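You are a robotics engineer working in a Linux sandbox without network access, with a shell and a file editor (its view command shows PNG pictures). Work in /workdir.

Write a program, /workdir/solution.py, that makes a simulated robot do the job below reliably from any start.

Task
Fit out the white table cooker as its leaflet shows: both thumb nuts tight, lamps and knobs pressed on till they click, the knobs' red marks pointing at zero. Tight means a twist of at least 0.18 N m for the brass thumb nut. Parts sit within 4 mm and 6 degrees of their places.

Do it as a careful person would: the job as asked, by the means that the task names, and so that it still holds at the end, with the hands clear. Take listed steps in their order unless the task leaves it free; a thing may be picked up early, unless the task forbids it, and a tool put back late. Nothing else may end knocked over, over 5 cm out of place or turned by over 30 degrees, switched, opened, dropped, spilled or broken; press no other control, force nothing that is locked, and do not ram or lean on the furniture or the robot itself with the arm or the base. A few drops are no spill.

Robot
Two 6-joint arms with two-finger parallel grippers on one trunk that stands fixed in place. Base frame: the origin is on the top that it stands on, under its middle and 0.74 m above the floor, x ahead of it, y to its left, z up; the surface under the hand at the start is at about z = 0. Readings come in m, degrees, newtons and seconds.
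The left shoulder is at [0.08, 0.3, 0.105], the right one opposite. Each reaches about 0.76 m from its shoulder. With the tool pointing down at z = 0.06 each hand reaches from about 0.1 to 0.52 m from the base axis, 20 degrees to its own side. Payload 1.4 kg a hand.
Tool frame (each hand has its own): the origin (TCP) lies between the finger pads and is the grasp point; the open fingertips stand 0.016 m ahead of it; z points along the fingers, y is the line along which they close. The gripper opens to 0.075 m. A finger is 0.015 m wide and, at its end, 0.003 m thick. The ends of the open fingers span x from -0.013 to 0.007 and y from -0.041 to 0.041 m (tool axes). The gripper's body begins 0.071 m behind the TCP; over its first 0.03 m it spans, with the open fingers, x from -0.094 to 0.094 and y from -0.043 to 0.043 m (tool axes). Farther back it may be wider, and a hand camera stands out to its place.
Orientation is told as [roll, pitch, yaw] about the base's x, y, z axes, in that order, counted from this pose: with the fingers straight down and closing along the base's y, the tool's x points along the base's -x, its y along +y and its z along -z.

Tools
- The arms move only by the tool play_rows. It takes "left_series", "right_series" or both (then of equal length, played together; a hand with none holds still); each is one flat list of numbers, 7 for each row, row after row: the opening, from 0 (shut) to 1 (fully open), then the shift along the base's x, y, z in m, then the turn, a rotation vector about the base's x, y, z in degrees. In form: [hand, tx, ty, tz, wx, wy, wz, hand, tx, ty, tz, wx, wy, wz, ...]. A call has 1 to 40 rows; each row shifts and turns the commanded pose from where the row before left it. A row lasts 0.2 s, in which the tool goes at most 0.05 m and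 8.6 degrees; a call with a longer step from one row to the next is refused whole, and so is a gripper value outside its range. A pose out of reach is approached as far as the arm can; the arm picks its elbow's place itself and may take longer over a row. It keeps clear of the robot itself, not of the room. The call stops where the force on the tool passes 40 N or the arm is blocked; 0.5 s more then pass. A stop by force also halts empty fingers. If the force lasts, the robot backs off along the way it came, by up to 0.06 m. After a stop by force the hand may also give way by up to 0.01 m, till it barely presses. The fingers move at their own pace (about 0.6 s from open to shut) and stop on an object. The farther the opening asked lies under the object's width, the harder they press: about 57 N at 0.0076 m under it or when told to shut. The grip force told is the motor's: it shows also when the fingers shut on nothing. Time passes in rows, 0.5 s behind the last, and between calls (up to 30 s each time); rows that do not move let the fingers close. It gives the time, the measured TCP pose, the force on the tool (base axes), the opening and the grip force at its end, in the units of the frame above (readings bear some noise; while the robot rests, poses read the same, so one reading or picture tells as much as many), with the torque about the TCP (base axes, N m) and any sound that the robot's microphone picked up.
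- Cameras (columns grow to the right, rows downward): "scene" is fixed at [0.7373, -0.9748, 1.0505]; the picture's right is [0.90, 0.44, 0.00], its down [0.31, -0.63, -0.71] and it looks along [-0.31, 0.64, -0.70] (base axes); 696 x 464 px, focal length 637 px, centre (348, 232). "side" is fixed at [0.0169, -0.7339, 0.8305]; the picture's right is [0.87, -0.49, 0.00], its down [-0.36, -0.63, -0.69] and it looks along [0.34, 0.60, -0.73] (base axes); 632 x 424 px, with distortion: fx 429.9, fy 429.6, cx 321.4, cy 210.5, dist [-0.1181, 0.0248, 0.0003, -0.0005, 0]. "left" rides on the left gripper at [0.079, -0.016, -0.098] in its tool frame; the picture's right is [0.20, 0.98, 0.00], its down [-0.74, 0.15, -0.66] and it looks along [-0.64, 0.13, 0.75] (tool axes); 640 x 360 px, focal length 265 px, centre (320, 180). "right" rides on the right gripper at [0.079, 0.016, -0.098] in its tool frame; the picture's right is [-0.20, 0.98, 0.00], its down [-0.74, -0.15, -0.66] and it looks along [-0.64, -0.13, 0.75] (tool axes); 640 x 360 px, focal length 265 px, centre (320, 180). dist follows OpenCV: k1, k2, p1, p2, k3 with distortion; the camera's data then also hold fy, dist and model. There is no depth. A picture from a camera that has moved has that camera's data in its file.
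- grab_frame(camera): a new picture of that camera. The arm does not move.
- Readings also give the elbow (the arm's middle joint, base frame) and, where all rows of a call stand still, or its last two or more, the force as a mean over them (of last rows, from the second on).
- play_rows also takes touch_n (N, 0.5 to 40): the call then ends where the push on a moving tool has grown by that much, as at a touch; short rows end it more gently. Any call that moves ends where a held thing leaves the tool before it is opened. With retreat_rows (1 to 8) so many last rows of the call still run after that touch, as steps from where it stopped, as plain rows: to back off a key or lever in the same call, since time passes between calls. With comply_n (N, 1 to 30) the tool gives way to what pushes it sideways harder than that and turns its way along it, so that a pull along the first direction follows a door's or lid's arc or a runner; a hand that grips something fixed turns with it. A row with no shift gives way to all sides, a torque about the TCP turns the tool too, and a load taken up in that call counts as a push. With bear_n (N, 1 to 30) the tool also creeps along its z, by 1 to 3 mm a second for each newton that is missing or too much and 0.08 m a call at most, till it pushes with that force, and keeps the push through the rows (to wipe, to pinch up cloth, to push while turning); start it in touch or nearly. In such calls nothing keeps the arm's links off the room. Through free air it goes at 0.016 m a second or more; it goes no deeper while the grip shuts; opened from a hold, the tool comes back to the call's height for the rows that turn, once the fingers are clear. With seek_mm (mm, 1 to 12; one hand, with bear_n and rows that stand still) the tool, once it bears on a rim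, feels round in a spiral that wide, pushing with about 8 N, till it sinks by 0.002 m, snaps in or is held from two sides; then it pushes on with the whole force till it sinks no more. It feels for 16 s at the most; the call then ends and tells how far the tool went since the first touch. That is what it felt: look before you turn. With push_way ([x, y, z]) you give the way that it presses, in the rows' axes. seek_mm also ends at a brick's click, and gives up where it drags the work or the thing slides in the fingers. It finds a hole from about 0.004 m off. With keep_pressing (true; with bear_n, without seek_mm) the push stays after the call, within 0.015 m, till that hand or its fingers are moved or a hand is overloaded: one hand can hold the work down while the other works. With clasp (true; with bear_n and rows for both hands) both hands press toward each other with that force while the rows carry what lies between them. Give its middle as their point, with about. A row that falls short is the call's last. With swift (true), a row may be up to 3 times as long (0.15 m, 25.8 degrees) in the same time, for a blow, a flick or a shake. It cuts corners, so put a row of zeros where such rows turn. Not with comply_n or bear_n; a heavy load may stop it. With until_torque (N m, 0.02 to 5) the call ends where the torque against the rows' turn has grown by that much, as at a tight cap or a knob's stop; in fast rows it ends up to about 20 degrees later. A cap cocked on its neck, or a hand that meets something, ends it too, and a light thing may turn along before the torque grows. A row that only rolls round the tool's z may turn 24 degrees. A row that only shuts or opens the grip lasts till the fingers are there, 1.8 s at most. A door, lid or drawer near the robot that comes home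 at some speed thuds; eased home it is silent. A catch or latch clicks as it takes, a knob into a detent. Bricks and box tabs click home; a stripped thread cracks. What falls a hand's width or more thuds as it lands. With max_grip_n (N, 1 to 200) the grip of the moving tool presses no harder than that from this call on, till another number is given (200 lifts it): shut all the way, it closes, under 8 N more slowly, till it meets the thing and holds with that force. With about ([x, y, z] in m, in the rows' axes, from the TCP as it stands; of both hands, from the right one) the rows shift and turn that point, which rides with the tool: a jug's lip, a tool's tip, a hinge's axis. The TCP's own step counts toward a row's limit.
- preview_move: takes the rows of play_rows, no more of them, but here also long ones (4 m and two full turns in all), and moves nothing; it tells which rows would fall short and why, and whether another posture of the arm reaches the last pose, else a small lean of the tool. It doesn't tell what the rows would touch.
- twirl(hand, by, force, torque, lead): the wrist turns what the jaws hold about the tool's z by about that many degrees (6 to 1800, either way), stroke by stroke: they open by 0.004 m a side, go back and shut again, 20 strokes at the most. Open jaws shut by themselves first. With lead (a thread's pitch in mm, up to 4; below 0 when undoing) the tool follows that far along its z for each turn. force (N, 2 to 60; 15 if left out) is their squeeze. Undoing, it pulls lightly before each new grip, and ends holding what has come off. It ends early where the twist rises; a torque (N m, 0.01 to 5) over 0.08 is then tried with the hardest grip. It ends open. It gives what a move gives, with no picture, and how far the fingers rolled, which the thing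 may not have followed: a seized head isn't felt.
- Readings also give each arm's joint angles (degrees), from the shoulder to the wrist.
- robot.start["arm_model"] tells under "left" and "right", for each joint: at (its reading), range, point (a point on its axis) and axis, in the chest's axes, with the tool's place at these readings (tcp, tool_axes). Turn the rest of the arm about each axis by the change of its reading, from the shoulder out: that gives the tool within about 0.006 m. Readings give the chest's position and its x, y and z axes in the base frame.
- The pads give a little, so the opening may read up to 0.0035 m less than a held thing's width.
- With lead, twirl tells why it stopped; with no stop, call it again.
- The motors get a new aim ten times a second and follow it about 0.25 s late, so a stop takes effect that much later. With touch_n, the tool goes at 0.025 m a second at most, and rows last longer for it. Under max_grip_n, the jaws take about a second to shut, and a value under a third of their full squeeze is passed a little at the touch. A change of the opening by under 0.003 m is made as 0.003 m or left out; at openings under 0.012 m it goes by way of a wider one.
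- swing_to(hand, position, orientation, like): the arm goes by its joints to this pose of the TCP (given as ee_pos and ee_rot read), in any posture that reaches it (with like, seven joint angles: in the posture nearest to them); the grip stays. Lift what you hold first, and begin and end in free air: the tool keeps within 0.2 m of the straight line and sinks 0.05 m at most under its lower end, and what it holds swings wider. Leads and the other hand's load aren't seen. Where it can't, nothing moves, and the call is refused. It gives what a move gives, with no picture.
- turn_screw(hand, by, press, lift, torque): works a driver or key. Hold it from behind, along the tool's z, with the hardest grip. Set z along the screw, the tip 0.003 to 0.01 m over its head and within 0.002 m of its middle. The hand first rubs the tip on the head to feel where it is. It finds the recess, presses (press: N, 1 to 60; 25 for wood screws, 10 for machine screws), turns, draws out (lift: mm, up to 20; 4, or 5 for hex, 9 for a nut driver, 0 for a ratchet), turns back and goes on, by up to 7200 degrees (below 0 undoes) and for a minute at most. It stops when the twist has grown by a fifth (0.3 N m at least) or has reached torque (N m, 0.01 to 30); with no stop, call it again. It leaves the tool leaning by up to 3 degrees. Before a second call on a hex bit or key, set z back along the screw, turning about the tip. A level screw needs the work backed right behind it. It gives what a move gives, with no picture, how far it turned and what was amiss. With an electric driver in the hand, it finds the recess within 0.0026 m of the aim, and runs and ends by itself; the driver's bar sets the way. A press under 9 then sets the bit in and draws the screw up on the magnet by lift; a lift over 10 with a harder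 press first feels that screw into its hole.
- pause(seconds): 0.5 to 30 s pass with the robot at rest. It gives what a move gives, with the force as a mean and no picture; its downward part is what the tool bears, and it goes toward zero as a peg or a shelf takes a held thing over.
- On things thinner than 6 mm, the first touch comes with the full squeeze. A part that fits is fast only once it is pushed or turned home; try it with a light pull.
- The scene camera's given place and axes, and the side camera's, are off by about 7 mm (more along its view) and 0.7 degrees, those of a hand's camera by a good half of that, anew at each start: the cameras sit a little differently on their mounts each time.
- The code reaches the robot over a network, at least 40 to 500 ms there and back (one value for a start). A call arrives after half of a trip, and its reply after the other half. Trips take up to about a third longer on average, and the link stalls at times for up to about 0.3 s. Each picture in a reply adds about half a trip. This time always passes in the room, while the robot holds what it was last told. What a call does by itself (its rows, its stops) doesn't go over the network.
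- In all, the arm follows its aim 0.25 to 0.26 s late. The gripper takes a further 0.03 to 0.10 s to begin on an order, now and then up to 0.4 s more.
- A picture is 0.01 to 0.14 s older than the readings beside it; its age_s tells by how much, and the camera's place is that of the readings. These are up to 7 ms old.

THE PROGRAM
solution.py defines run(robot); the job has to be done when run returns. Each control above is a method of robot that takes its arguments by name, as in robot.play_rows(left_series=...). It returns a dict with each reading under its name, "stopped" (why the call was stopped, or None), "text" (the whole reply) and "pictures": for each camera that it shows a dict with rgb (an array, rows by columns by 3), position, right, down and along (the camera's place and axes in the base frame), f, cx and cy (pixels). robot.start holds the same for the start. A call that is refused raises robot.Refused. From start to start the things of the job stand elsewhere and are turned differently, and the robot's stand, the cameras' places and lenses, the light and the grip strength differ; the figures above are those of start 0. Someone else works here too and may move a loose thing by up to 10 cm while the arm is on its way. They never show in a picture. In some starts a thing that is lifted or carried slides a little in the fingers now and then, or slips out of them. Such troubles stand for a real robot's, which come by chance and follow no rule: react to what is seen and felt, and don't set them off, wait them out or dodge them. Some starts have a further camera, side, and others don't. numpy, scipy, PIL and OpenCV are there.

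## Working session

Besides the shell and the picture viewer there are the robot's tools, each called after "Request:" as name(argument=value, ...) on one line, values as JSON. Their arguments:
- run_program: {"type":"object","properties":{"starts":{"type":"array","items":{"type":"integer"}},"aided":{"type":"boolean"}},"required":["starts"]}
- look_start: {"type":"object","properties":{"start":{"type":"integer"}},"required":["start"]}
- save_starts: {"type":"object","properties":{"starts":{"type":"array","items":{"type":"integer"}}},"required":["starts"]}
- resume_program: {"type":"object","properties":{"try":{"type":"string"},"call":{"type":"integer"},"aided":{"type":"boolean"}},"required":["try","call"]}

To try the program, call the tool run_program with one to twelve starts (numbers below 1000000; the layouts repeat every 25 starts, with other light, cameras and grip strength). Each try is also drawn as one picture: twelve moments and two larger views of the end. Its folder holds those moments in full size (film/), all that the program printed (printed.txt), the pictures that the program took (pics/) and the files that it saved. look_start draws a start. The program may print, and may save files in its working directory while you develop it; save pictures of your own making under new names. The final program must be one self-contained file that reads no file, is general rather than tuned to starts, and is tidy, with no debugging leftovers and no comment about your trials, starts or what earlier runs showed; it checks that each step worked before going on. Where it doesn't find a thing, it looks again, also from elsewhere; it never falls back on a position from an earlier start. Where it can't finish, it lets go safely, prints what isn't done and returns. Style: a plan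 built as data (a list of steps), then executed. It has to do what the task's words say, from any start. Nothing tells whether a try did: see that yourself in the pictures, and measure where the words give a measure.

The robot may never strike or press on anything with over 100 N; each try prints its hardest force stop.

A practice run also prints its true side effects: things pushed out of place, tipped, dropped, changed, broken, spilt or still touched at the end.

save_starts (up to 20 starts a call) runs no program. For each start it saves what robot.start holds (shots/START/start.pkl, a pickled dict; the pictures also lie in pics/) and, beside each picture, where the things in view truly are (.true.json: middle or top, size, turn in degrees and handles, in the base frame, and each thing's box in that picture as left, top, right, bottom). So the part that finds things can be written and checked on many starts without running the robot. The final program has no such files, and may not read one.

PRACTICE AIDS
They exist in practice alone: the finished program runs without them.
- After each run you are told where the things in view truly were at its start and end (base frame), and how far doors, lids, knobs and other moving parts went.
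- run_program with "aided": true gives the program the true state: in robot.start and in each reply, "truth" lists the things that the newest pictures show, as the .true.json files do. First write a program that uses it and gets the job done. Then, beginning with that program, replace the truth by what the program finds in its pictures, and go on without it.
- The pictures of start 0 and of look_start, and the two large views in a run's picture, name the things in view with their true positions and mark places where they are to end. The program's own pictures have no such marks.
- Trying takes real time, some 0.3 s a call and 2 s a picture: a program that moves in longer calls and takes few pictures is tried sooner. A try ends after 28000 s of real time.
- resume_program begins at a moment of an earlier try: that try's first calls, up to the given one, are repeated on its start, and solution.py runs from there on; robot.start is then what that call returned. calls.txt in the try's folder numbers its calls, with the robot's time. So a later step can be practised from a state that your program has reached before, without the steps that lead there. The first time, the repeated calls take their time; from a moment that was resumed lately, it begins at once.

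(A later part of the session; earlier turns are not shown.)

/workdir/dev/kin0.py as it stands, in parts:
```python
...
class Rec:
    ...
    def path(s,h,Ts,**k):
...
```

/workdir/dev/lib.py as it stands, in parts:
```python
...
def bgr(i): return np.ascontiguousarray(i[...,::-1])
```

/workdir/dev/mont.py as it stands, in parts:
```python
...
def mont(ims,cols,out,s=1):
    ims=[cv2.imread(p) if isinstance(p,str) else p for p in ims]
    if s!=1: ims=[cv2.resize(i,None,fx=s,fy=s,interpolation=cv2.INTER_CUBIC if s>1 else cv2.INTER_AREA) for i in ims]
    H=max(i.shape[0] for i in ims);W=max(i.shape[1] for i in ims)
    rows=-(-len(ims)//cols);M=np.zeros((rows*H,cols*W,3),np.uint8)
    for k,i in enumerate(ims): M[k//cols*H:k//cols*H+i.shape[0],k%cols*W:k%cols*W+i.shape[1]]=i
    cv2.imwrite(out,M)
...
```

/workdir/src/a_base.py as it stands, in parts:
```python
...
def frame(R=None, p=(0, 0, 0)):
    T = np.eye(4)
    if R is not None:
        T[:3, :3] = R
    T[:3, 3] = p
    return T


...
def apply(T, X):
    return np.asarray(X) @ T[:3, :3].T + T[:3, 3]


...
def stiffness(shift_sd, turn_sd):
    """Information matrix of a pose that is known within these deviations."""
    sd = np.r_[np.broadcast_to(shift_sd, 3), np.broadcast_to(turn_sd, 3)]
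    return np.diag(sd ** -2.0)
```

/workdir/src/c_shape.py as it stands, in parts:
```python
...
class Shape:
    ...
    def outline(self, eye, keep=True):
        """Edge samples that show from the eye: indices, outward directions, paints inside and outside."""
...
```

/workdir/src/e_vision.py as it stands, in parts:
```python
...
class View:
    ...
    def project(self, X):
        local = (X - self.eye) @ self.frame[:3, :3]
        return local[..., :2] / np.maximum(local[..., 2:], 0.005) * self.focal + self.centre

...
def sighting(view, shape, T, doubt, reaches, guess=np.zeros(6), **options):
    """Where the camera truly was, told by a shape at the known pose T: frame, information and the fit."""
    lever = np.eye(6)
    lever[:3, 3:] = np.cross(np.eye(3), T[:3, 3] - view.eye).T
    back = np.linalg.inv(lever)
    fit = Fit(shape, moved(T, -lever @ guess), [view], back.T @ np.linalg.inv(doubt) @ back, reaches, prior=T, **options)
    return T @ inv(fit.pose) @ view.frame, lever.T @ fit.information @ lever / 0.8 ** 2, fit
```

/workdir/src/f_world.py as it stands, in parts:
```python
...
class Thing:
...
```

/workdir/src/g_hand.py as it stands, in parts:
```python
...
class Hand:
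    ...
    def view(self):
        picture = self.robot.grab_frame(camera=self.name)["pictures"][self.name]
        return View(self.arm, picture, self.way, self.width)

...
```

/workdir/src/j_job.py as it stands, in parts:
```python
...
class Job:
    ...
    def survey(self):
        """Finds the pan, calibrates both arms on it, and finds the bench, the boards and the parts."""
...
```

```bash
cd /workdir; cat src/g_hand.py; cat dev/lib.py dev/rec.py dev/cal.py dev/bun.py dev/s1.py dev/mont.py; ls runs
```

```text
# ------------------------------------------------------------------------------------------------
# Moving a hand
# ------------------------------------------------------------------------------------------------

class Trouble(Exception):
    """Something did not go as planned; what is known has been updated, and the step may be tried again."""


def gripper_points():
    """Points of the fingertips and of the rest of the hand; the last column tells with which finger they move."""
    tips, rest = [], []
    for z in (16, 13, 10, 7, 3, -1, -5, -10, -18, -26, -34, -42, -50, -58, -66):
        front, back, thick, thin = (np.interp(-z, -FINGER[:, 0], FINGER[:, k]) for k in range(1, 5))
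        for x in np.linspace(back, front, int((front - back) / (3.5 if z > -12 else 9)) + 2):
            for s, y in itertools.product((1, -1), (0, np.interp(x, (back, front), (thin, thick)) + 0.3)):
                (tips if z > -12 else rest).append((x, s * y, z, s))
    rest += [(x, y, -69, 0) for x in np.linspace(-94, 24, 12) for y in np.linspace(-44, 44, 9)]
    rest += [(79 + x, y, -98 + z, 0) for x in (-15, 0, 15) for y in (-31, -16, 0, 16, 31) for z in (-14, 14)]
    rest += [(-44 + 50 * math.cos(a), 50 * math.sin(a), z, 0) for a in np.arange(12) * 30 * DEG for z in (-100, -170)]
    return np.array(tips) * [MM, MM, MM, 1], np.array(rest) * [MM, MM, MM, 1]


TIP_POINTS, BODY_POINTS = gripper_points()


def headroom(points, tools, widths, terrain, layer):
    """For each tool frame, the least height of these points of the hand above a layer of the terrain."""
    X = points[:, :3] @ np.swapaxes(tools[:, :3, :3], 1, 2) + tools[:, None, :3, 3]
    X += points[:, 3:] * (tools[:, :3, 1] * np.reshape(widths, (-1, 1)) / 2)[:, None]
    return (X[..., 2] - layer[terrain.cell(X)]).min(1)


class Hand:
    """Drives one arm in its joints, making up for their friction and their steady errors."""

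    FRICTION = np.array([0.24, 0.62, 0.45, 0.36, 0.40, 0.38]) * DEG
    SPRINGS = np.array([80.0, 80, 80, 10, 10, 10])
    FULL_WIDTH = 75 * MM

    def __init__(self, robot, name):
        self.robot, self.name, self.side = robot, name, 1 if name == "left" else -1
        mount = inv(self.read_pose(robot.start)) @ camera_frame(robot.start["pictures"][name])
        self.arm = Arm([0.06, 0.3 * self.side, 0.105], mount)
        self.note(robot.start)
        self.sent, self.bias, self.way = self.q.copy(), np.zeros(6), np.zeros(6)
        self.opening, self.adrift = 1.0, True
        self.held = self.in_hand = None
        if TRACE: self.log = []

    def read_pose(self, reply):
        R = Rotation.from_euler("xyz", reply[self.name + "_ee_rot"], degrees=True).as_matrix()
        return frame(R @ DOWN, reply[self.name + "_ee_pos"])

    def note(self, reply):
        self.reply = reply
        self.q = self.arm.solve(self.read_pose(reply))
        self.width = reply[self.name + "_grip_width"]

    @property
    def tool(self):
        return self.arm.tool(self.q, self.way)

    def view(self):
        picture = self.robot.grab_frame(camera=self.name)["pictures"][self.name]
        return View(self.arm, picture, self.way, self.width)

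    def lose_track(self):
        """After a stop, the commanded pose is only known to be near the measured one."""
        self.sent, self.adrift = self.q + self.bias, True

    def regain_track(self):
        """In free air: commands the present pose outright, so that the commanded pose is known again."""
        T = self.arm.chain(self.q + self.bias)[0]
        angles = Rotation.from_matrix(T[:3, :3] @ DOWN).as_euler("xyz", degrees=True)
        try:
            self.sent = self.q + self.bias
            self.note(self.robot.swing_to(hand=self.name, position=T[:3, 3].tolist(), orientation=angles.tolist(),
                                          like=list(self.reply[self.name + "_joint angles"])))
        except self.robot.Refused:
            pass
        self.adrift = False

    def play(self, aims, **options):
        """Plays a row for each aim of the motors, and more where a step is too long."""
        frames = self.arm.chain(np.array([self.sent, *aims]))[0]
        rows = []
        for step in map(gap, frames[1:], frames):
            parts = int(max(norm(step[:3]) / 0.048, norm(step[3:]) / (8.3 * DEG))) + 1
            rows += [[self.opening, *step[:3] / parts, *step[3:] / DEG / parts]] * parts
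        if not np.isfinite(rows).all():
            raise Trouble("a pose is out of reach")
        for first in range(0, len(rows), 40):
            self.note(self.robot.play_rows(**{self.name + "_series": np.ravel(rows[first:first + 40]).tolist()},
                                           **options))
            if self.reply["stopped"]:
                self.lose_track()
                raise Trouble(f"the {self.name} arm was stopped: {self.reply['stopped']}")
        self.sent = aims[-1]

    def load(self, q, force, point=None):
        """How far the aims must lead the joints for the tool to exert a force at one of its points."""
        return force @ self.arm.jacobian(q, point)[:3] / self.SPRINGS

    def weight(self, q):
        if not self.held or not self.held.kind.mass:
            return 0
        return self.load(q, 9.81 * self.held.kind.mass * EZ, apply(self.in_hand, self.held.kind.shape.middle))

    def follow(self, path, pace=1.0, last=0.1, free=True):
        """Runs along postures, easing in and out. In free air it learns from where it ends."""
        path = np.array([self.q, *path])
        frames = self.arm.chain(path)[0]
        steps = np.array(list(map(gap, frames[1:], frames))) if np.isfinite(path).all() else None
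        if steps is None:
            raise Trouble("a pose is out of reach")
        sizes = np.maximum(np.linalg.norm(steps[:, :3], axis=1) / 0.036, np.linalg.norm(steps[:, 3:], axis=1) / 0.11)
        length = np.r_[0, np.cumsum(sizes + 1e-6)]
        marks, step = [length[-1]], last
        while marks[-1] > 0:
            marks.append(marks[-1] - step)
            step = min(pace, step + 0.25, 0.25 + 0.5 * marks[-1])
        aims, trailing = [], self.q
        for mark in marks[-2::-1]:
            q = np.array([np.interp(mark, length, column) for column in path.T])
            trailing = trailing.clip(q - 0.1 * DEG, q + 0.1 * DEG)
            sense = (q - trailing) / (0.1 * DEG)
            self.way = np.where(np.abs(sense) > 0.9, np.sign(sense), self.way)
            aims.append(q + sense * self.FRICTION + self.bias + self.weight(q))
        self.play(aims)
        miss = path[-1] - self.q
        if TRACE: self.log.append((path[-1].copy(), miss.copy(), self.bias.copy(), sense.copy(), free, last, path[-1] - path[0]))
        if free:
            self.bias = (self.bias + miss - 0.65 * miss.clip(-0.35 * DEG, 0.35 * DEG)).clip(-2 * DEG, 2 * DEG)

    def line(self, start, end, count=8):
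        """Postures along a straight line of the tool, without its start."""
        step = gap(end, start)
        return self.arm.posture(np.array([moved(start, step * (k + 1) / count) for k in range(count)]), self.way)

    def rise(self, start, height):
        """Postures straight up from a tool frame, as far as the joints allow."""
        path = self.line(start, shift(z=height) @ start)
        return path[:np.argmin(np.r_[room_in_joints(path) > 0.5 * DEG, False])]

    def clearance(self, tools, terrain, width=None):
        """Least height of the hand, and of what it holds, above the terrain with its wide margin."""
        points = [TIP_POINTS[::3], BODY_POINTS]
        if self.held:
            X = apply(self.in_hand, np.vstack([self.held.kind.skin[0], self.held.kind.shape.points[::8]]))
            points.append(np.c_[X, X[:, 0] * 0])
        return headroom(np.vstack(points), tools, width or max(self.width, self.opening * self.FULL_WIDTH), terrain,
                        terrain.wide)

    def arch(self, start, end, terrain, margin):
        """Postures from one to another, with the shoulder leaning back as far as it takes to pass over things."""
        share = np.r_[0, np.linspace(0, 1, 12 + int(np.abs(end - start).max() / (4 * DEG))), 1]
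        path = start + (end - start) * share[:, None]
        for _ in range(12):
            tools = self.arm.tool(path)
            short = (margin - self.clearance(tools, terrain))[1:-1].clip(0, 0.03)
            if short.max() < 2 * MM:
                return path
            lever = np.linalg.norm(tools[1:-1, :2, 3] - self.arm.shoulder[:2], axis=1)
            back = ndimage.maximum_filter1d(short / np.maximum(lever, 0.2), 5)
            path[1:-1, 1] -= np.maximum(back, ndimage.uniform_filter1d(back, 7))
        return None

    def travel(self, goal, terrain, drop=0.0, margin=12 * MM, **options):
        """Goes up clear of things, over them, and straight down by drop to a tool frame."""
        here = self.tool
        low = margin - self.clearance(here[None], terrain)[0]
        if self.adrift:
            if low > 0:
                self.follow(self.rise(here, low + 5 * MM))
            self.regain_track()
            here, low = self.tool, 0
        up = self.rise(here, low + 3 * MM) if low > 0 else np.zeros((0, 6))
        end = self.arm.posture(goal, self.way)
        drop = max(drop, margin + 3 * MM - self.clearance(goal[None], terrain)[0])
        down = np.vstack([self.rise(goal, drop)[::-1], end]) if drop > 0 else end[None]
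        start = up[-1] if len(up) else self.q
        over = self.arch(start, down[0], terrain, margin)
        if over is None:
            halves = [self.arch(a, b, terrain, margin) for a, b in ((start, self.ready()), (self.ready(), down[0]))]
            if any(half is None for half in halves):
                raise Trouble("there is no free way for the arm")
            over = np.vstack(halves)
        self.follow(np.vstack([up, over, down]), **options)

    def ready(self, heading=0.0):
        return np.array([heading * self.side, 8, 0, -10, 0, 0]) * DEG

    def set_opening(self, width, **options):
        self.opening = float(np.clip(width / self.FULL_WIDTH, 0, 1))
        self.play([self.sent], **options)

    def push(self, force, point=None, rows=3):
        """Leans on what the tool touches with a force, built up over some rows."""
        aim = self.q + self.bias + self.weight(self.q) + self.load(self.q, force, point)
        self.play([self.sent + (aim - self.sent) * (k + 1) / rows for k in range(rows)])

    def viewpoints(self, points, count, terrain, taken=(), nearest=0.13, margin=25 * MM):
        """Tool frames from which these points are best told apart in depth, given the views already taken."""
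        rng = np.random.default_rng(len(taken) + count)
        n, mount = 2500, self.arm.mount
        tools = np.tile(np.eye(4), (n, 1, 1))
        tools[:, :3, :3] = (Rotation.from_rotvec(rng.normal(0, 0.3, (n, 3)) * [1, 1, 0]).as_matrix()
                            @ about_axis(2, rng.uniform(-math.pi, math.pi, n)) @ DOWN)
        sight = unit(np.c_[rng.uniform(-0.4, 0.4, n), rng.uniform(-0.35, -0.1, n), np.ones(n)])
        seen = apply(mount, sight * rng.uniform(nearest, nearest + 0.1, (n, 1)))
        tools[:, :3, 3] = points[rng.integers(len(points), size=n)] - np.einsum("nij,nj->ni", tools[:, :3, :3], seen)
        tools = tools[room_in_joints(self.arm.posture(tools)) > 3 * DEG][:500]
        tools = tools[self.clearance(tools, terrain, self.FULL_WIDTH) > margin][:250]
        cameras = np.array([view.frame for view in taken] + list(tools @ mount)).reshape(-1, 4, 4)
        sight = points - cameras[:, None, :3, 3]
        local = sight @ cameras[:, :3, :3]
        u, v = (local[..., k] / np.maximum(local[..., 2], 1e-3) for k in (0, 1))
        shown = (np.abs(u) < 1.05) & (v > -0.55) & (v < np.where(np.abs(u) < 0.75, 0.08, 0.5))
        rays = unit(sight)
        for back in (8, 16, 28, 45):
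            X = points - rays * back * MM
            shown &= X[..., 2] > terrain.height(X)
        weight = shown * np.abs(rays[..., 2]) / np.maximum(np.sum(sight ** 2, -1), nearest ** 2) ** 1.5 * 0.2 ** 3
        gain = weight[..., None, None] * (np.eye(3) - rays[..., :, None] * rays[..., None, :])
        known, gain = gain[:len(taken)].sum(0) + 0.08 * np.eye(3), gain[len(taken):]
        postures, chosen = self.arm.posture(tools), []
        for _ in range(min(count, len(tools))):
            travel = np.abs(postures - self.q).max(1)
            chosen.append(np.argmax(np.log(np.linalg.det(known + gain)).mean(1) - 0.05 * travel))
            known = known + gain[chosen[-1]]
        chosen.sort(key=lambda k: postures[k, 5] * np.sign(-self.q[5]))
        return list(tools[chosen])
# loads the src modules into one namespace
import sys,glob,pickle,json,time,os; sys.path.insert(0,'/workdir/dev')
from mont import mont
for _f in sorted(glob.glob('/workdir/src/[a-z]_*.py')): exec(compile(open(_f).read(),_f,'exec'))
np.set_printoptions(precision=3,suppress=True,linewidth=170)
def bgr(i): return np.ascontiguousarray(i[...,::-1])
# logging wrapper round the robot (development only)
import pickle,cv2,numpy as np,time
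class Log:
    def __init__(s,robot,path='log.pkl'):
        s._r=robot;s.start=robot.start;s.Refused=robot.Refused;s._f=open(path,'wb');s.n=0;s._put('start',{},robot.start)
    def _put(s,n,k,r):
        r=dict(r)
        if 'pictures' in r: r['pictures']={c:{**p,'rgb':cv2.imencode('.png',np.asarray(p['rgb']),[cv2.IMWRITE_PNG_COMPRESSION,1])[1]} for c,p in r['pictures'].items()}
        pickle.dump((n,k,r),s._f);s._f.flush()
    def note(s,**k): s._put('note',k,{})
    def __getattr__(s,n):
        def f(**k):
            try: r=getattr(s._r,n)(**k)
            except s.Refused as e: s._put(n,k,{'refused':str(e)});raise
            s.n+=1;s._put(n,k,r);return r
        return f
def read(d,pics=True):
    out=[]
    with open(d+'/log.pkl','rb') as f:
        while True:
            try: n,k,r=pickle.load(f)
            except Exception: break
            if pics:
                for p in r.get('pictures',{}).values(): p['rgb']=cv2.imdecode(p['rgb'],1)
            out.append((n,k,r))
    return out
from v7 import *
import data
def pantrue(s): return data.pantrue(s%25)
def loadviews(d):
    if '006_' in d:
        st,kin,V0=data.load(d);log=pickle.load(open(d+'/log.pkl','rb'));V=[]
        for v in V0:
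            h=v['h'];w=np.sign(v['q']-v['qprev'])*([-1,1,1,1,1,1] if h=='left' else [1,1,1,1,-1,-1])
            k=sum(u['h']==h for u in V);V.append(dict(h=h,pic=log[v['i']][2]['pictures'][h],r=v['r'],way=w,tag='parts' if k<7 else 'pan'))
    else: st,V=views(d)
    out={}
    for h in HANDS:
        A=H0(type('r',(),{'start':st}),h).arm;out[h]=[]
        for v in V:
            if v['h']==h: w=View(A,v['pic'],v['way'],v['r'][h+'_grip_width']);w.tag=v['tag'];out[h].append(w)
    return out
def draw(view,items,s=2,col=(0,255,0),im=None):
    if im is None: im=cv2.resize(bgr((view.image*view.arm.white).clip(0,255).astype(np.uint8)),None,fx=s,fy=s,interpolation=cv2.INTER_CUBIC)
    for sh,T in items:
        k=sh.outline(apply(inv(T),view.eye))[0];X=apply(T,sh.points[k]);X=X[(X-view.eye)@view.frame[:3,2]>.02]
        for u in (view.project(X)+.5)*s-.5:
            if 0<=u[0]<im.shape[1]-1 and 0<=u[1]<im.shape[0]-1: im[int(u[1]+.5),int(u[0]+.5)]=col
    return im
PANK=PAN;PAN=PANK.shape
def calib(W,P,verbose=False):
    A=W[0].arm;S={}
    A.white=(46/np.mean([np.median(w.image[cv2.erode(w.gripper.astype(np.uint8),np.ones((25,25)))>0],0) for w in W],0)).astype(np.float32);A.white/=A.white.mean()
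    order=sorted(W,key=lambda w:w.tag!='pan')
    for rnd in range(2):
        for i,w in enumerate(order):
            w.refresh();J=A.camera_slopes(w.q,w.way)[1];D=J@A.doubt@J.T+np.linalg.inv(stiffness(.5*MM,.15*DEG))
            sd=math.sqrt(np.trace(D[:3,:3]))/.15*265+math.sqrt(np.trace(D[3:,3:]))*265
            RS=[r for r in(20,16,12,8,5,3,2,2) if r<max(sd*1.5,3.5)];rng=np.random.default_rng(0)
            *s,f=sighting(w,PAN,P,D,RS);s=(w.q,w.way,*s)
            for k in range(25 if sd>8 else 0):
                if f.support>.7: break
                *s2,f2=sighting(w,PAN,P,D,RS,rng.multivariate_normal(np.zeros(6),D*.4));s2=(w.q,w.way,*s2)
                if f2.support>f.support: s,f=s2,f2
            if f.support<.7 and f.count>60 and rnd==0: print('poor',i,round(sd),round(f.count),round(f.support,2))
            if verbose: print(rnd,w.tag,round(sd,1),round(f.count),round(f.support,2),gap(s[2],w.frame)/([MM]*3+[DEG]*3))
            if f.count>60 and f.support>.6:
                S[i]=s
                if rnd==0 and i<10: A.calibrate(S.values())
        A.calibrate(S.values())
    for w in W: w.refresh()
    c=[]
    for w in W:
        X=apply(P,np.stack(np.meshgrid(np.arange(-.12,.12,.01),np.arange(-.18,.18,.01),[.008]),-1).reshape(-1,3));uv=w.project(X);c.append(w.colours(uv[w.shows(uv)&((X-w.eye)@w.frame[:3,2]>.03)]))
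    A.white=(A.white*COLOUR[PAINT['floor']]/np.median(np.vstack(c),0)).astype(np.float32)
    A.S=list(S.values())
RUNS=[f'runs/007_start{s}' for s in(27,37,39)]+[f'runs/006_start{s}' for s in(0,1,3,5,8,11)]
if __name__=='__main__':
    ALL={}
    for d in RUNS:
        s=int(d.split('start')[1]);V=loadviews(d);ALL[s]=V
        for h in HANDS:
            t=time.time();calib(V[h],pantrue(s),s==27 and h=='left');A=V[h][0].arm
            print(s,h,len(A.S),'%.1fs'%(time.time()-t),A.white,A.error[24:27]/MM,np.sqrt(np.diag(A.doubt))[24:27]/MM,A.error[6:12]/DEG)
    pickle.dump(ALL,open('/tmp/ALL.pkl','wb'))
from cal import *
def bundle(build,P,free,inst,reaches=(4,3,2,2,2),sd=3,quiet=False):
    """inst: list of dict(views,T,firm,around)"""
    P=dict(P);P0=dict(P);n=len(free)
    for reach in reaches:
        sh=Shape(build(type('g',(),P)));D=[]
        for k in free:
            p=Shape(build(type('g',(),{**P,k:P[k]+1e-5}))).points
            if len(p)!=len(sh.points): P[k]+=.02;D.append(sh.points*0)
            else: D.append((p-sh.points)/1e-5)
        D=np.array(D);H=np.eye(n)/sd**2;g=np.array([P[k]-P0[k] for k in free])/sd**2;sup=[]
        for I in inst:
            I.setdefault('T0',I['T']);f=Fit(sh,I['T'],I['views'],I['firm'],(reach,),I.get('around',bare_table),prior=I['T0']);T=I['T']=f.pose;sup.append(f.support);I['fit']=f
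            HH=np.zeros((n+6,n+6));gg=np.zeros(n+6)
            for e in f.edges:
                r,J=e.misfit(T);JJ=np.c_[np.einsum('pnc,nc->np',D[:,e.index]@T[:3,:3].T,J[:,:3]),J];wt=e.weight/(1+(r/max(reach/3,.8))**2)**2*.3
                HH+=JJ.T@(JJ*wt[:,None]);gg+=JJ.T@(wt*r)
            HH[n:,n:]+=I['firm']*.3;gg[n:]+=I['firm']@gap(T,I['T0'])*.3;B=np.linalg.solve(HH[n:,n:],HH[n:,:n]).T;H+=HH[:n,:n]-B@HH[n:,:n];g+=gg[:n]-B@gg[n:]
        for k,x in zip(free,-np.linalg.solve(H,g)): P[k]+=x
    if not quiet: print('support %.2f'%np.mean(sup),{k:'%.2f(%.2f)'%(P[k],s) for k,s in zip(free,np.sqrt(np.diag(np.linalg.inv(H))))})
    return P,sh
def crop(w,items,X,half=.03,size=300):
    u=w.project(np.array(X));s=size/2/(half/((X-w.eye)@w.frame[:3,2])*w.focal)
    im=cv2.warpAffine(bgr((w.image*w.arm.white).clip(0,255).astype(np.uint8)),np.array([[s,0,size/2-u[0]*s],[0,s,size/2-u[1]*s]]),(size,size),flags=cv2.INTER_CUBIC)
    for sh,T in items:
        for p in (w.project(apply(T,sh.points[sh.outline(apply(inv(T),w.eye))[0]]))-u)*s+size/2:
            if 0<=p[0]<size-1 and 0<=p[1]<size-1: im[int(p[1]+.5),int(p[0]+.5)]=(0,255,0)
    return im
def near(W,X,n=6,dmax=.26):
    X=np.array(X);return sorted([w for w in W if w.tag!='finger' and w.shows(w.project(X),25) and norm(w.eye-X)<dmax and (X-w.eye)@w.frame[:3,2]>.05],key=lambda w:norm(w.eye-X))[:n]
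def truths(s,name):
    o={}
    for c in('scene','right','left'):
        for t in json.load(open(f'/workdir/shots/{s%25}/pics/000_{c}.true.json'))['things']:
            if name in t['name']: o[tuple(t['centre'])]=t
    return list(o.values())
from bun import *
import lib
ALL=pickle.load(open('/tmp/ALL.pkl','rb'));lib.TRACE=len(sys.argv)<3
for s in map(int,sys.argv[1:]):
    dy=.05*(s%25 in(1,4));th=[Thing(Kind('bench',bench_solids(503)),np.eye(4)),Thing(STAND,np.eye(4)),Thing(PANK,pantrue(s)),Thing(BOARD,shift(.3,.33+dy)),Thing(RACK,shift(.301,-.345+dy))]
    for h,sg,want in(('right',-1,[ELEMENT,*[SPRING]*6,*LAMPS.values()]),('left',1,[ELEMENT,CAPACITOR,TERMINAL,*[REGULATOR,NUT,KNOB]*2])):
        t=time.time();F=search(want,[w for w in ALL[s][h] if w.tag not in('finger','other')][:14],th,(.32,sg*.36+dy),(.2,.16));print(s,h,'%.1fs'%(time.time()-t),len(F),'of',len(want))
        for f in F:
            tr=min(truths(s,''),key=lambda t:norm(t['centre']-f.middle));e=(f.middle-tr['centre'])/MM
            print('  %-16s'%f.kind.name,(f.middle/MM).round(),'tilt %.0f yaw %.0f'%(math.acos(f.pose[2,2].clip(-1,1))/DEG,yaw_of(f.pose)/DEG),*([tr['name'],e.round(1),tr['tilt'],tr['yaw']] if norm(e)<15 else []))
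import sys,glob,cv2,numpy as np
def mont(ims,cols,out,s=1):
    ims=[cv2.imread(p) if isinstance(p,str) else p for p in ims]
    if s!=1: ims=[cv2.resize(i,None,fx=s,fy=s,interpolation=cv2.INTER_CUBIC if s>1 else cv2.INTER_AREA) for i in ims]
    H=max(i.shape[0] for i in ims);W=max(i.shape[1] for i in ims)
    rows=-(-len(ims)//cols);M=np.zeros((rows*H,cols*W,3),np.uint8)
    for k,i in enumerate(ims): M[k//cols*H:k//cols*H+i.shape[0],k%cols*W:k%cols*W+i.shape[1]]=i
    cv2.imwrite(out,M)
if __name__=='__main__':
    mont(sys.argv[4:],int(sys.argv[2]),sys.argv[1],float(sys.argv[3]))
003_start1
004_start0
005_start0
006_start0
006_start1
006_start11
006_start3
006_start5
006_start8
007_start27
007_start37
007_start39
008_start52
009_start52
010_start53
```

View /workdir/start0/pics/000_scene.png

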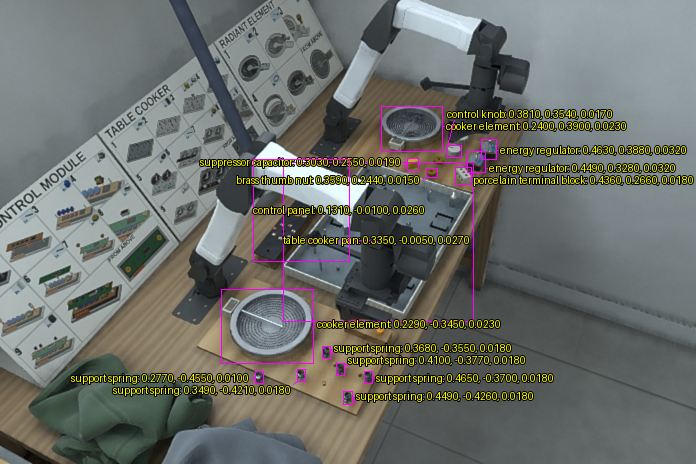

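```bash
cd /workdir; cat runs/010_start53/printed.txt | tail -60; cat > dev/sv.py <<'E'
from lib import *
import lib
def load(d):
    th,views,logs=pickle.load(open(d+'/survey.pkl','rb'))
    return th,views,logs
KINDS={k.name:k for k in [PAN,BOARD,RACK,REST,STAND,BENCH,SPRING,CAPACITOR,TERMINAL,REGULATOR,ELEMENT,PANEL,NUT,KNOB,*LAMPS.values()]}
def draw(view,things,s=1,col=(0,255,0)):
    im=bgr((view.image*view.arm.white).clip(0,255).astype(np.uint8))
    if s!=1: im=cv2.resize(im,None,fx=s,fy=s,interpolation=cv2.INTER_CUBIC)
    for th in things:
        sh,T=th.kind.shape,th.pose
        k=sh.outline(apply(inv(T),view.eye))[0];X=apply(T,sh.points[k]);X=X[(X-view.eye)@view.frame[:3,2]>.02]
        for u in (view.project(X)+.5)*s-.5:
            if 0<=u[0]<im.shape[1]-1 and 0<=u[1]<im.shape[0]-1: im[int(u[1]+.5),int(u[0]+.5)]=col
    return im
def crop(w,things,X,half=.03,size=300):
    u=w.project(np.array(X));s=size/2/(half/((X-w.eye)@w.frame[:3,2])*w.focal)
    im=cv2.warpAffine(bgr((w.image*w.arm.white).clip(0,255).astype(np.uint8)),np.array([[s,0,size/2-u[0]*s],[0,s,size/2-u[1]*s]]),(size,size),flags=cv2.INTER_CUBIC)
    for th in things:
        sh,T=th.kind.shape,th.pose
        for p in (w.project(apply(T,sh.points[sh.outline(apply(inv(T),w.eye))[0]]))-u)*s+size/2:
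            if 0<=p[0]<size-1 and 0<=p[1]<size-1: im[int(p[1]+.5),int(p[0]+.5)]=(0,255,0)
    return im
E
cat > /tmp/a.py <<'E'
import sys;sys.path.insert(0,'/workdir/dev')
from sv import *
th,views,logs=load('runs/010_start53')
th=[Thing(KINDS[n],p) for n,p in th]
mont([draw(v,th) for v in views[:14]],3,'v/a.png',.8)
E
OMP_NUM_THREADS=1 python3 /tmp/a.py
```

```text
  sighting 0 3 851 0.93
  sighting 0 3 517 0.94
  sighting 0 3 614 0.93
  sighting 0 3 394 0.9
  sighting 0 3 702 0.92
  sighting 0 3 57 0.93
  sighting 0 3 3 0.96
  sighting 0 3 104 0.26
  sighting 0 3 181 0.14
  sighting 0 3 2 0.02
  sighting 0 3 99 0.94
  sighting 0 3 2 0.95
  fingers 0.075 206 0.71 [ 0.22  0.49 -0.77  0.02  0.    0.28]
  fingers 0.018 215 0.56 [-0.04 -0.42 -0.05  0.01  0.   -0.31]
  fingers 0.045 146 0.71 [ 0.16  0.07 -0.44  0.04  0.02  0.02]
  fingers 0.075 206 0.7 [ 0.24  0.5  -0.8   0.02  0.    0.28]
  fingers 0.019 214 0.45 [-0.02 -0.38 -0.03  0.01  0.   -0.29]
  fingers 0.045 147 0.69 [ 0.12 -0.02 -0.31  0.03  0.02 -0.  ]
find_pan 11 (np.float64(0.92), 927, array([ 0.326,  0.005, -0.001]))
  sighting 0 4 920 0.92
  sighting 0 15 771 0.92
  sighting 0 10 602 0.93
  sighting 0 8 485 0.92
  sighting 0 4 758 0.92
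  sighting 0 3 562 0.93
  sighting 0 3 413 0.93
  sighting 0 4 191 0.87
  sighting 0 3 37 0.82
  sighting 0 3 0 0.0
  sighting 0 3 133 0.91
  sighting 0 3 223 0.88
  sighting 0 3 0 0.0
  sighting 0 3 517 0.84
  sighting 0 3 937 0.92
  sighting 0 3 747 0.92
  sighting 0 3 604 0.93
  sighting 0 3 516 0.92
  sighting 0 3 766 0.93
  sighting 0 3 540 0.92
  sighting 0 3 408 0.93
  sighting 0 3 191 0.86
  sighting 0 3 34 0.8
  sighting 0 3 0 0.0
  sighting 0 3 131 0.91
  sighting 0 3 224 0.88
  sighting 0 3 0 0.0
  sighting 0 3 512 0.83
  fingers 0.075 205 0.66 [ 0.37  0.27  1.35 -0.02  0.16 -0.1 ]
  fingers 0.019 217 0.51 [ 0.6   1.3   0.85 -0.    0.14  0.58]
  fingers 0.045 152 0.69 [ 0.59  0.87  0.97 -0.01  0.16  0.33]
  fingers 0.075 205 0.67 [ 0.42  0.33  1.35 -0.02  0.16 -0.06]
  fingers 0.019 217 0.5 [ 0.58  1.45  0.83 -0.01  0.13  0.7 ]
  fingers 0.045 151 0.68 [ 0.58  0.77  0.88 -0.01  0.15  0.27]
board rack 0.25 [ 0.341 -0.344  0.   ] [ 0.34  -0.344 -0.   ] 8.2
board board 0.61 [0.254 0.336 0.   ] [ 0.257  0.338 -0.   ] 2.8
cpu 5.287945033
pan [0.33  0.015 0.   ] 3.1247825344321285
bench [ 0.512  0.015 -0.   ] 2.7418863647519665
stand [ 0.013 -0.005 -0.009] 2.263077883085848
board [ 0.257  0.338 -0.   ] 2.837018475592711
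```

View /workdir/v/a.png

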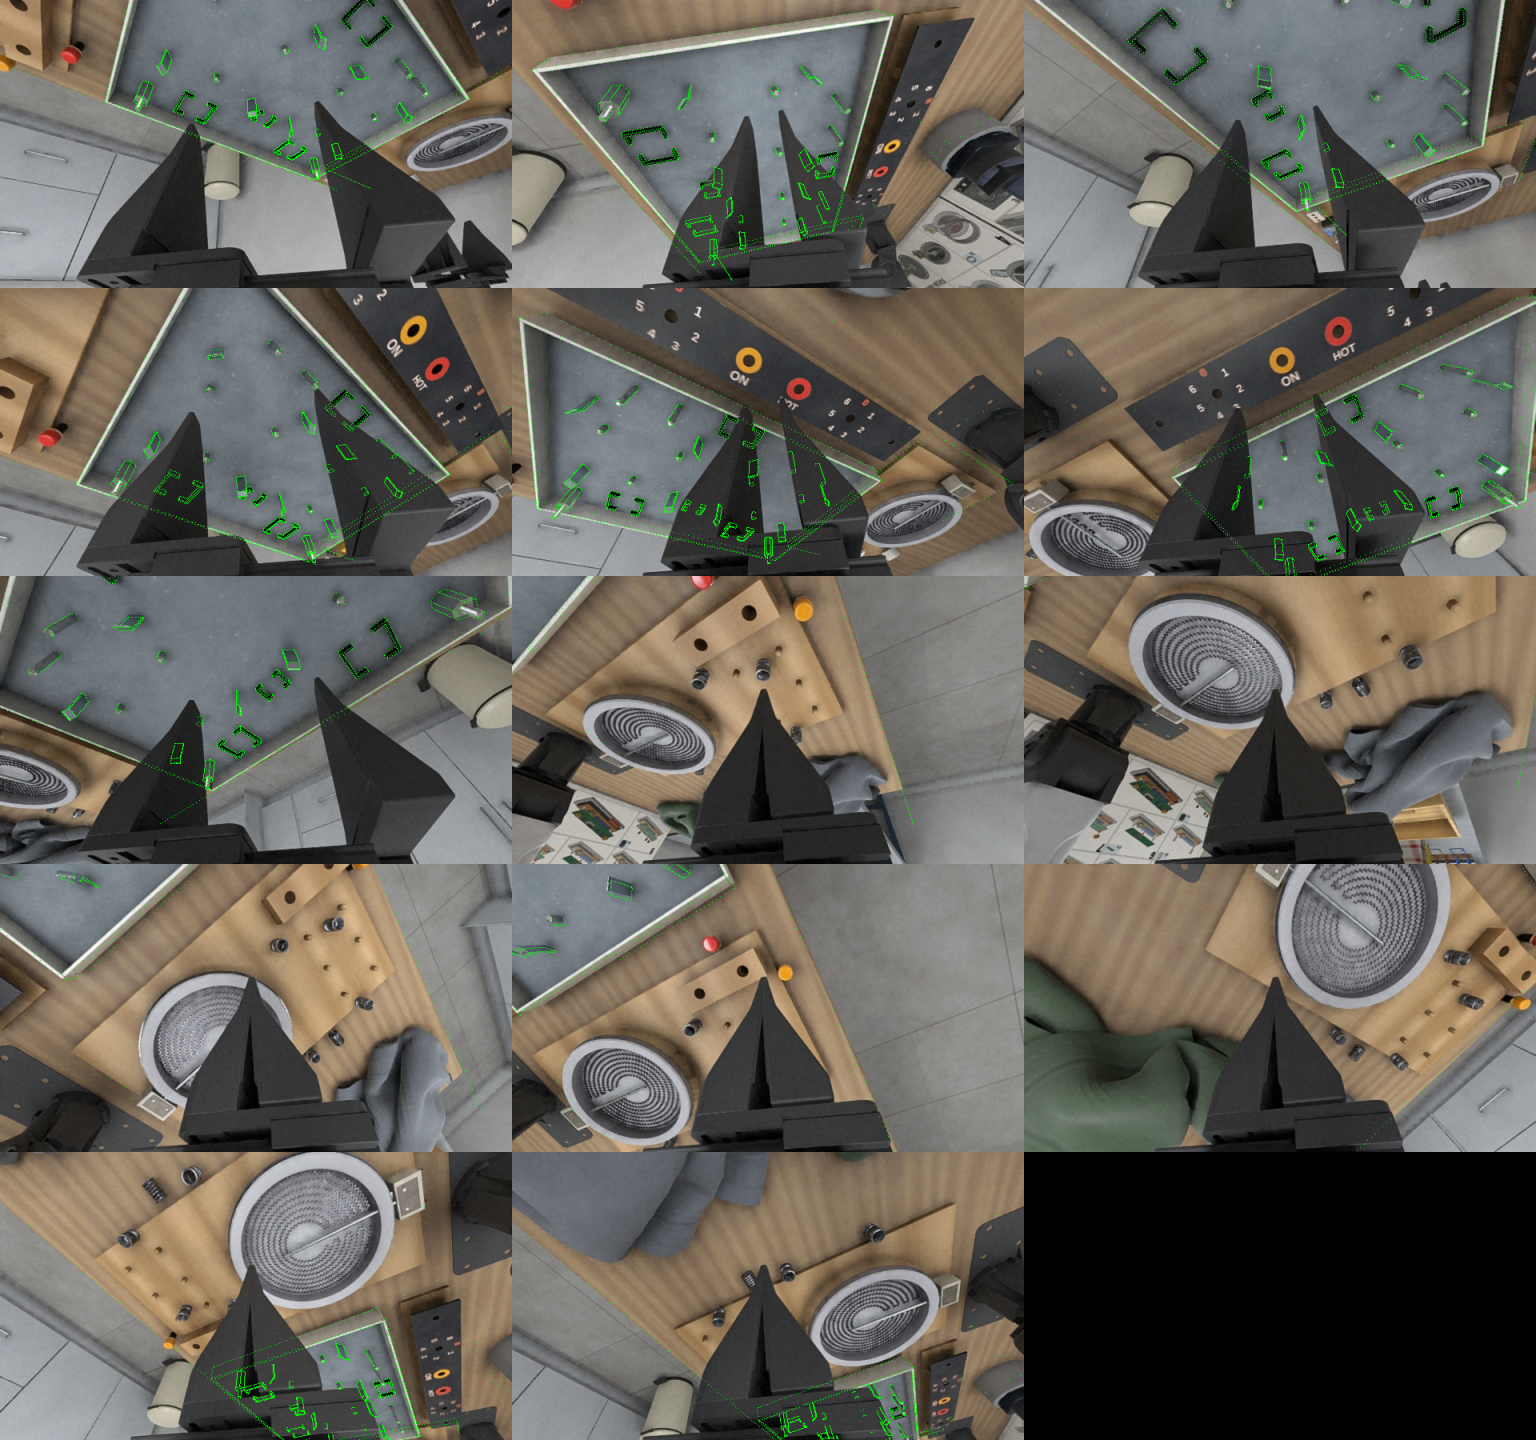

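```bash
cd /workdir; head -24 runs/010_start53/printed.txt; cat > /tmp/a.py <<'E'
import sys;sys.path.insert(0,'/workdir/dev')
from sv import *
th,views,logs=load('runs/010_start53')
th=[Thing(KINDS[n],p) for n,p in th]
mont([draw(views[k],th,2)[:400,:700] for k in (9,10)],2,'v/a.png',1)
for k,v in enumerate(views[:14]):
    s,i,f=sighting(v,PAN.shape,th[0].pose,np.linalg.inv(stiffness(2*MM,1*DEG)),(12,8,5,3,2,2))
    print(k,(v.q/DEG).round(),v.way,round(f.count),round(f.support,2),gap(s,v.frame)/([MM]*3+[DEG]*3))
E
OMP_NUM_THREADS=1 python3 /tmp/a.py
```

```text
find_pan 0 (np.float64(0.94), 945, array([0.33 , 0.015, 0.011]))
  sighting 0 4 948 0.94
  sighting 0 16 651 0.95
  sighting 0 8 848 0.93
  sighting 0 5 490 0.94
  sighting 0 6 517 0.92
  sighting 0 3 384 0.9
  sighting 0 3 705 0.92
  sighting 0 3 55 0.94
  sighting 0 3 2 1.0
  sighting 0 3 102 0.26
  sighting 0 3 179 0.52
  sighting 0 3 0 0.0
  sighting 0 3 107 0.94
  sighting 0 3 2 0.97
  sighting 0 3 947 0.94
  sighting 0 3 632 0.95
  sighting 0 3 851 0.93
  sighting 0 3 517 0.94
  sighting 0 3 614 0.93
  sighting 0 3 394 0.9
  sighting 0 3 702 0.92
  sighting 0 3 57 0.93
  sighting 0 3 3 0.96
0 [ 42.   5.  -2. -17.   3.   9.] [ 1. -1. -1. -1.  1.  1.] 948 0.94 [ 0.227  0.255  0.04   0.007  0.061 -0.039]
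1 [31. 14.  0. -8.  8. 69.] [-1.  1.  1.  1.  1.  1.] 632 0.95 [-0.498 -0.07  -0.137  0.024 -0.129 -0.018]
2 [ 42.  37. -34.  -7.   6.  31.] [ 1.  1. -1.  1. -1. -1.] 851 0.93 [ 0.099 -0.05  -0.094 -0.006  0.039  0.002]
3 [ 40.  12.   4. -11.   8.  15.] [-1. -1.  1. -1.  1. -1.] 517 0.94 [-0.08  -0.077 -0.164  0.031 -0.065  0.049]
4 [ 71.  14.  -0. -14.   5. -26.] [ 1.  1. -1. -1. -1. -1.] 611 0.93 [ 0.299 -0.173  0.247 -0.003  0.077  0.022]
5 [ 54.  -3.  21. -22.  16. -65.] [-1. -1.  1. -1.  1. -1.] 392 0.9 [-0.332 -0.353  0.018 -0.007 -0.048  0.01 ]
6 [ 45.  33. -28. -12.  -1. -74.] [-1.  1. -1.  1. -1. -1.] 702 0.92 [ 0.346 -0.112  0.508  0.057  0.092 -0.023]
7 [  -4.   26.  -16.   -8.   -5. -103.] [-1. -1.  1.  1. -1. -1.] 57 0.96 [ 0.043 -0.559  0.837 -0.225  0.786  0.128]
8 [ -14.    3.   11.   -9.   -8. -100.] [-1. -1.  1. -1. -1.  1.] 3 0.99 [-0.074 -0.083  0.058 -0.017  0.095  0.099]
9 [-22. -34.  46. -36.  19. -94.] [-1. -1.  1. -1.  1.  1.] 98 0.93 [-0.004 -1.322 -0.539 -0.494 -0.096 -0.175]
10 [-13.  25.  -8. -20.  23. -91.] [ 1.  1. -1.  1.  1.  1.] 175 0.93 [-1.313 -1.415 -1.39  -0.466  0.017 -0.116]
11 [-52.   1.  19.  -6.   8.  12.] [-1. -1.  1.  1. -1.  1.] 1 1.0 [ 0.004 -0.111 -0.091 -0.188  0.083 -0.109]
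12 [ -7.  -9.  20. -13.  -5.  82.] [ 1. -1.  1. -1. -1.  1.] 99 0.94 [-0.25  -0.493 -0.139  0.08   0.122 -0.012]
13 [-30.  14.   1. -12.  -6. 109.] [-1.  1. -1.  1. -1.  1.] 2 0.99 [-0.032 -0.029 -0.03  -0.075  0.009  0.07 ]
```

View /workdir/v/a.png

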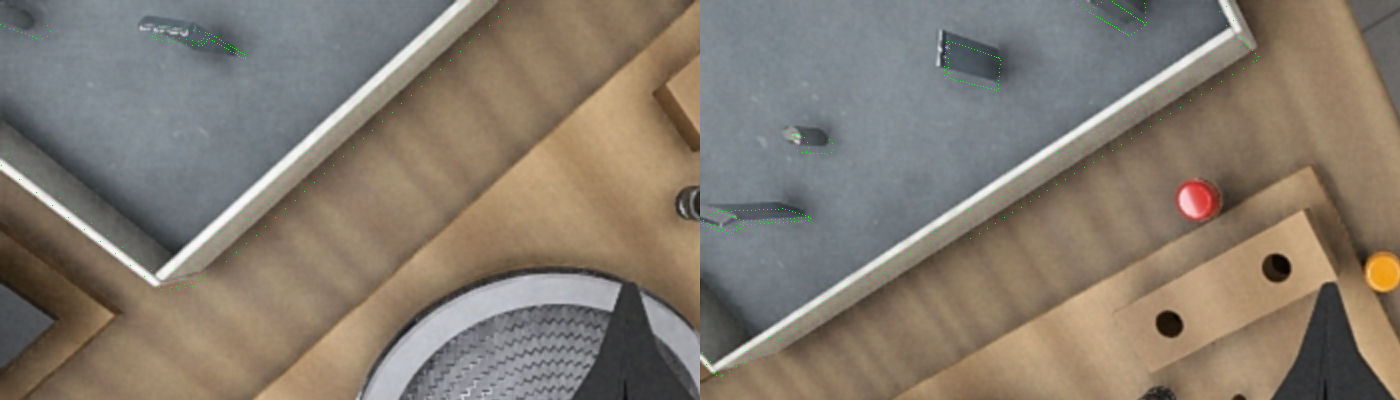

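```bash
cd /workdir; head -c 2500 v/layouts.txt; python3 - <<'E'
import json,glob
names={}
for s in range(25):
    o={}
    for f in glob.glob(f'/workdir/shots/{s}/pics/*.true.json'):
        for t in json.load(open(f))['things']: o[(t['name'],tuple(t['centre']))]=t
    for (n,c),t in o.items(): names.setdefault(n,[]).append((s,c,t.get('size'),t.get('tilt')))
for n,v in names.items():
    print(n,len(v),v[0][2],'tilts',[(s,t) for s,c,z,t in v if t and t>3])
E
```

```text
--- 0
  ss thumb nut: 359 244 15 y-90   | 
  control knob: 381 354 17 y90   | 
  ontrol panel: 131 -10 26 y90   | 
  oker element: 229 -345 23 y180   | 240 390 23 y-92   | 
  gy regulator: 449 328 32 y90   | 463 388 32 y111   | 
  rminal block: 436 266 18 y138   | 
  pport spring: 277 -455 10 y159   | 349 -421 18 y59   | 368 -355 18 y-138   | 410 -377 18 y119   | 449 -426 18 y131   | 465 -370 18 y-118   | 
  or capacitor: 303 255 19 y-132   | 
  e cooker pan: 335 -5 27 y88   | 
--- 1
  ss thumb nut: 406 304 15 y150   | 
  control knob: 381 404 17 y90   | 
  ontrol panel: 140 16 26 y86   | 
  oker element: 229 -295 23 y180   | 229 380 23 y180   | 
  gy regulator: 454 401 32 y-170   | 462 465 32 y-52   | 
  rminal block: 456 304 18 y90   | 
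  pport spring: 355 -347 18 y-158   | 357 -202 18 y-101   | 358 -290 18 y177   | 398 -417 7 y174 T90  | 431 -298 18 y26   | 493 -343 7 y88 T90  | 
  or capacitor: 275 513 8 y-2 T90  | 
  e cooker pan: 346 56 27 y90   | 
--- 2
  ss thumb nut: 359 244 15 y-90   | 
  control knob: 392 348 17 y130   | 
  ontrol panel: 131 -10 26 y90   | 
  oker element: 229 -345 23 y180   | 229 330 23 y180   | 
  gy regulator: 449 328 32 y90   | 469 433 32 y-150   | 
  rminal block: 486 240 16 y166 T15  | 
  pport spring: 348 -377 18 y158   | 404 -236 10 y44   | 460 -434 18 y17   | 467 -336 18 y-89   | 485 -392 10 y-46   | 486 -239 10 y45   | 
  or capacitor: 407 248 19 y90   | 
  e cooker pan: 326 -10 27 y90   | 
--- 3
  ss thumb nut: 359 244 15 y-90   | 
  control knob: 381 354 17 y90   | 
  ontrol panel: 134 -2 26 y90   | 
  oker element: 229 -345 23 y180   | 229 330 23 y180   | 
  gy regulator: 449 328 32 y90   | 449 402 32 y90   | 
  rminal block: 456 254 18 y90   | 
  pport spring: 212 -455 10 y-12   | 311 -455 10 y-78   | 353 -463 7 y2 T90  | 361 -306 18 y96   | 408 -442 18 y-12   | 425 -330 18 y-44   | 
  or capacitor: 407 248 19 y90   | 
  e cooker pan: 333 4 27 y90   | 
--- 4
  ss thumb nut: 360 308 15 y-91   | 
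  control knob: 383 417 17 y89   | 
  ontrol panel: 128 19 26 y87   | 
  oker element: 229 -295 23 y180   | 231 396 23 y179   | 
  gy regulator: 442 408 32 y84   | 489 493 30 y170 T18  | 
  e pilot lamp: 474 -262 22 y109   | 
  rminal block: 448 298 18 y-124   | 
  pport spring: 356 -257 18 y-101   | 430 -362 18 y88   | 430 -267 18 y-127   | 431 -411 7 y-2 T90  | 461 -187 10 y91   | 
  or capacitor: 408 311 19 y89   | 
  e cooker pan: 326 40 27 y90   | 
--- 5
  ss thumb nut: 359 244 15 y-90   | 
  control knob: 370 348 17 y-table cooker pan 25 [0.406, 0.286, 0.053] tilts []
support spring 149 [0.015, 0.015, 0.02] tilts [(1, 90), (1, 90), (3, 90), (4, 90), (6, 90), (6, 90), (6, 90), (6, 90), (7, 90), (7, 90), (7, 90), (7, 90), (8, 90), (8, 90), (9, 90), (11, 90), (12, 90), (12, 90), (13, 90), (14, 90), (15, 90), (15, 90), (17, 90), (17, 90), (17, 90), (18, 90), (19, 90), (21, 90), (21, 90), (22, 90), (22, 90), (24, 90)]
cooker element 50 [0.189, 0.165, 0.029] tilts []
energy regulator 50 [0.042, 0.034, 0.047] tilts [(4, 18), (5, 17), (6, 15), (7, 15), (8, 18), (9, 12), (10, 16), (10, 17), (12, 17), (14, 18), (17, 15), (17, 16), (22, 17), (23, 15), (24, 14)]
porcelain terminal block 25 [0.042, 0.022, 0.02] tilts [(2, 15), (8, 90), (11, 17), (15, 21)]
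suppressor capacitor 25 [0.026, 0.015, 0.022] tilts [(1, 90), (12, 90), (15, 90), (19, 24), (23, 90)]
control panel 25 [0.37, 0.056, 0.003] tilts []
brass thumb nut 25 [0.026, 0.026, 0.014] tilts [(11, 90), (14, 49)]
control knob 25 [0.034, 0.034, 0.017] tilts []
orange pilot lamp 1 [0.016, 0.016, 0.028] tilts []
```

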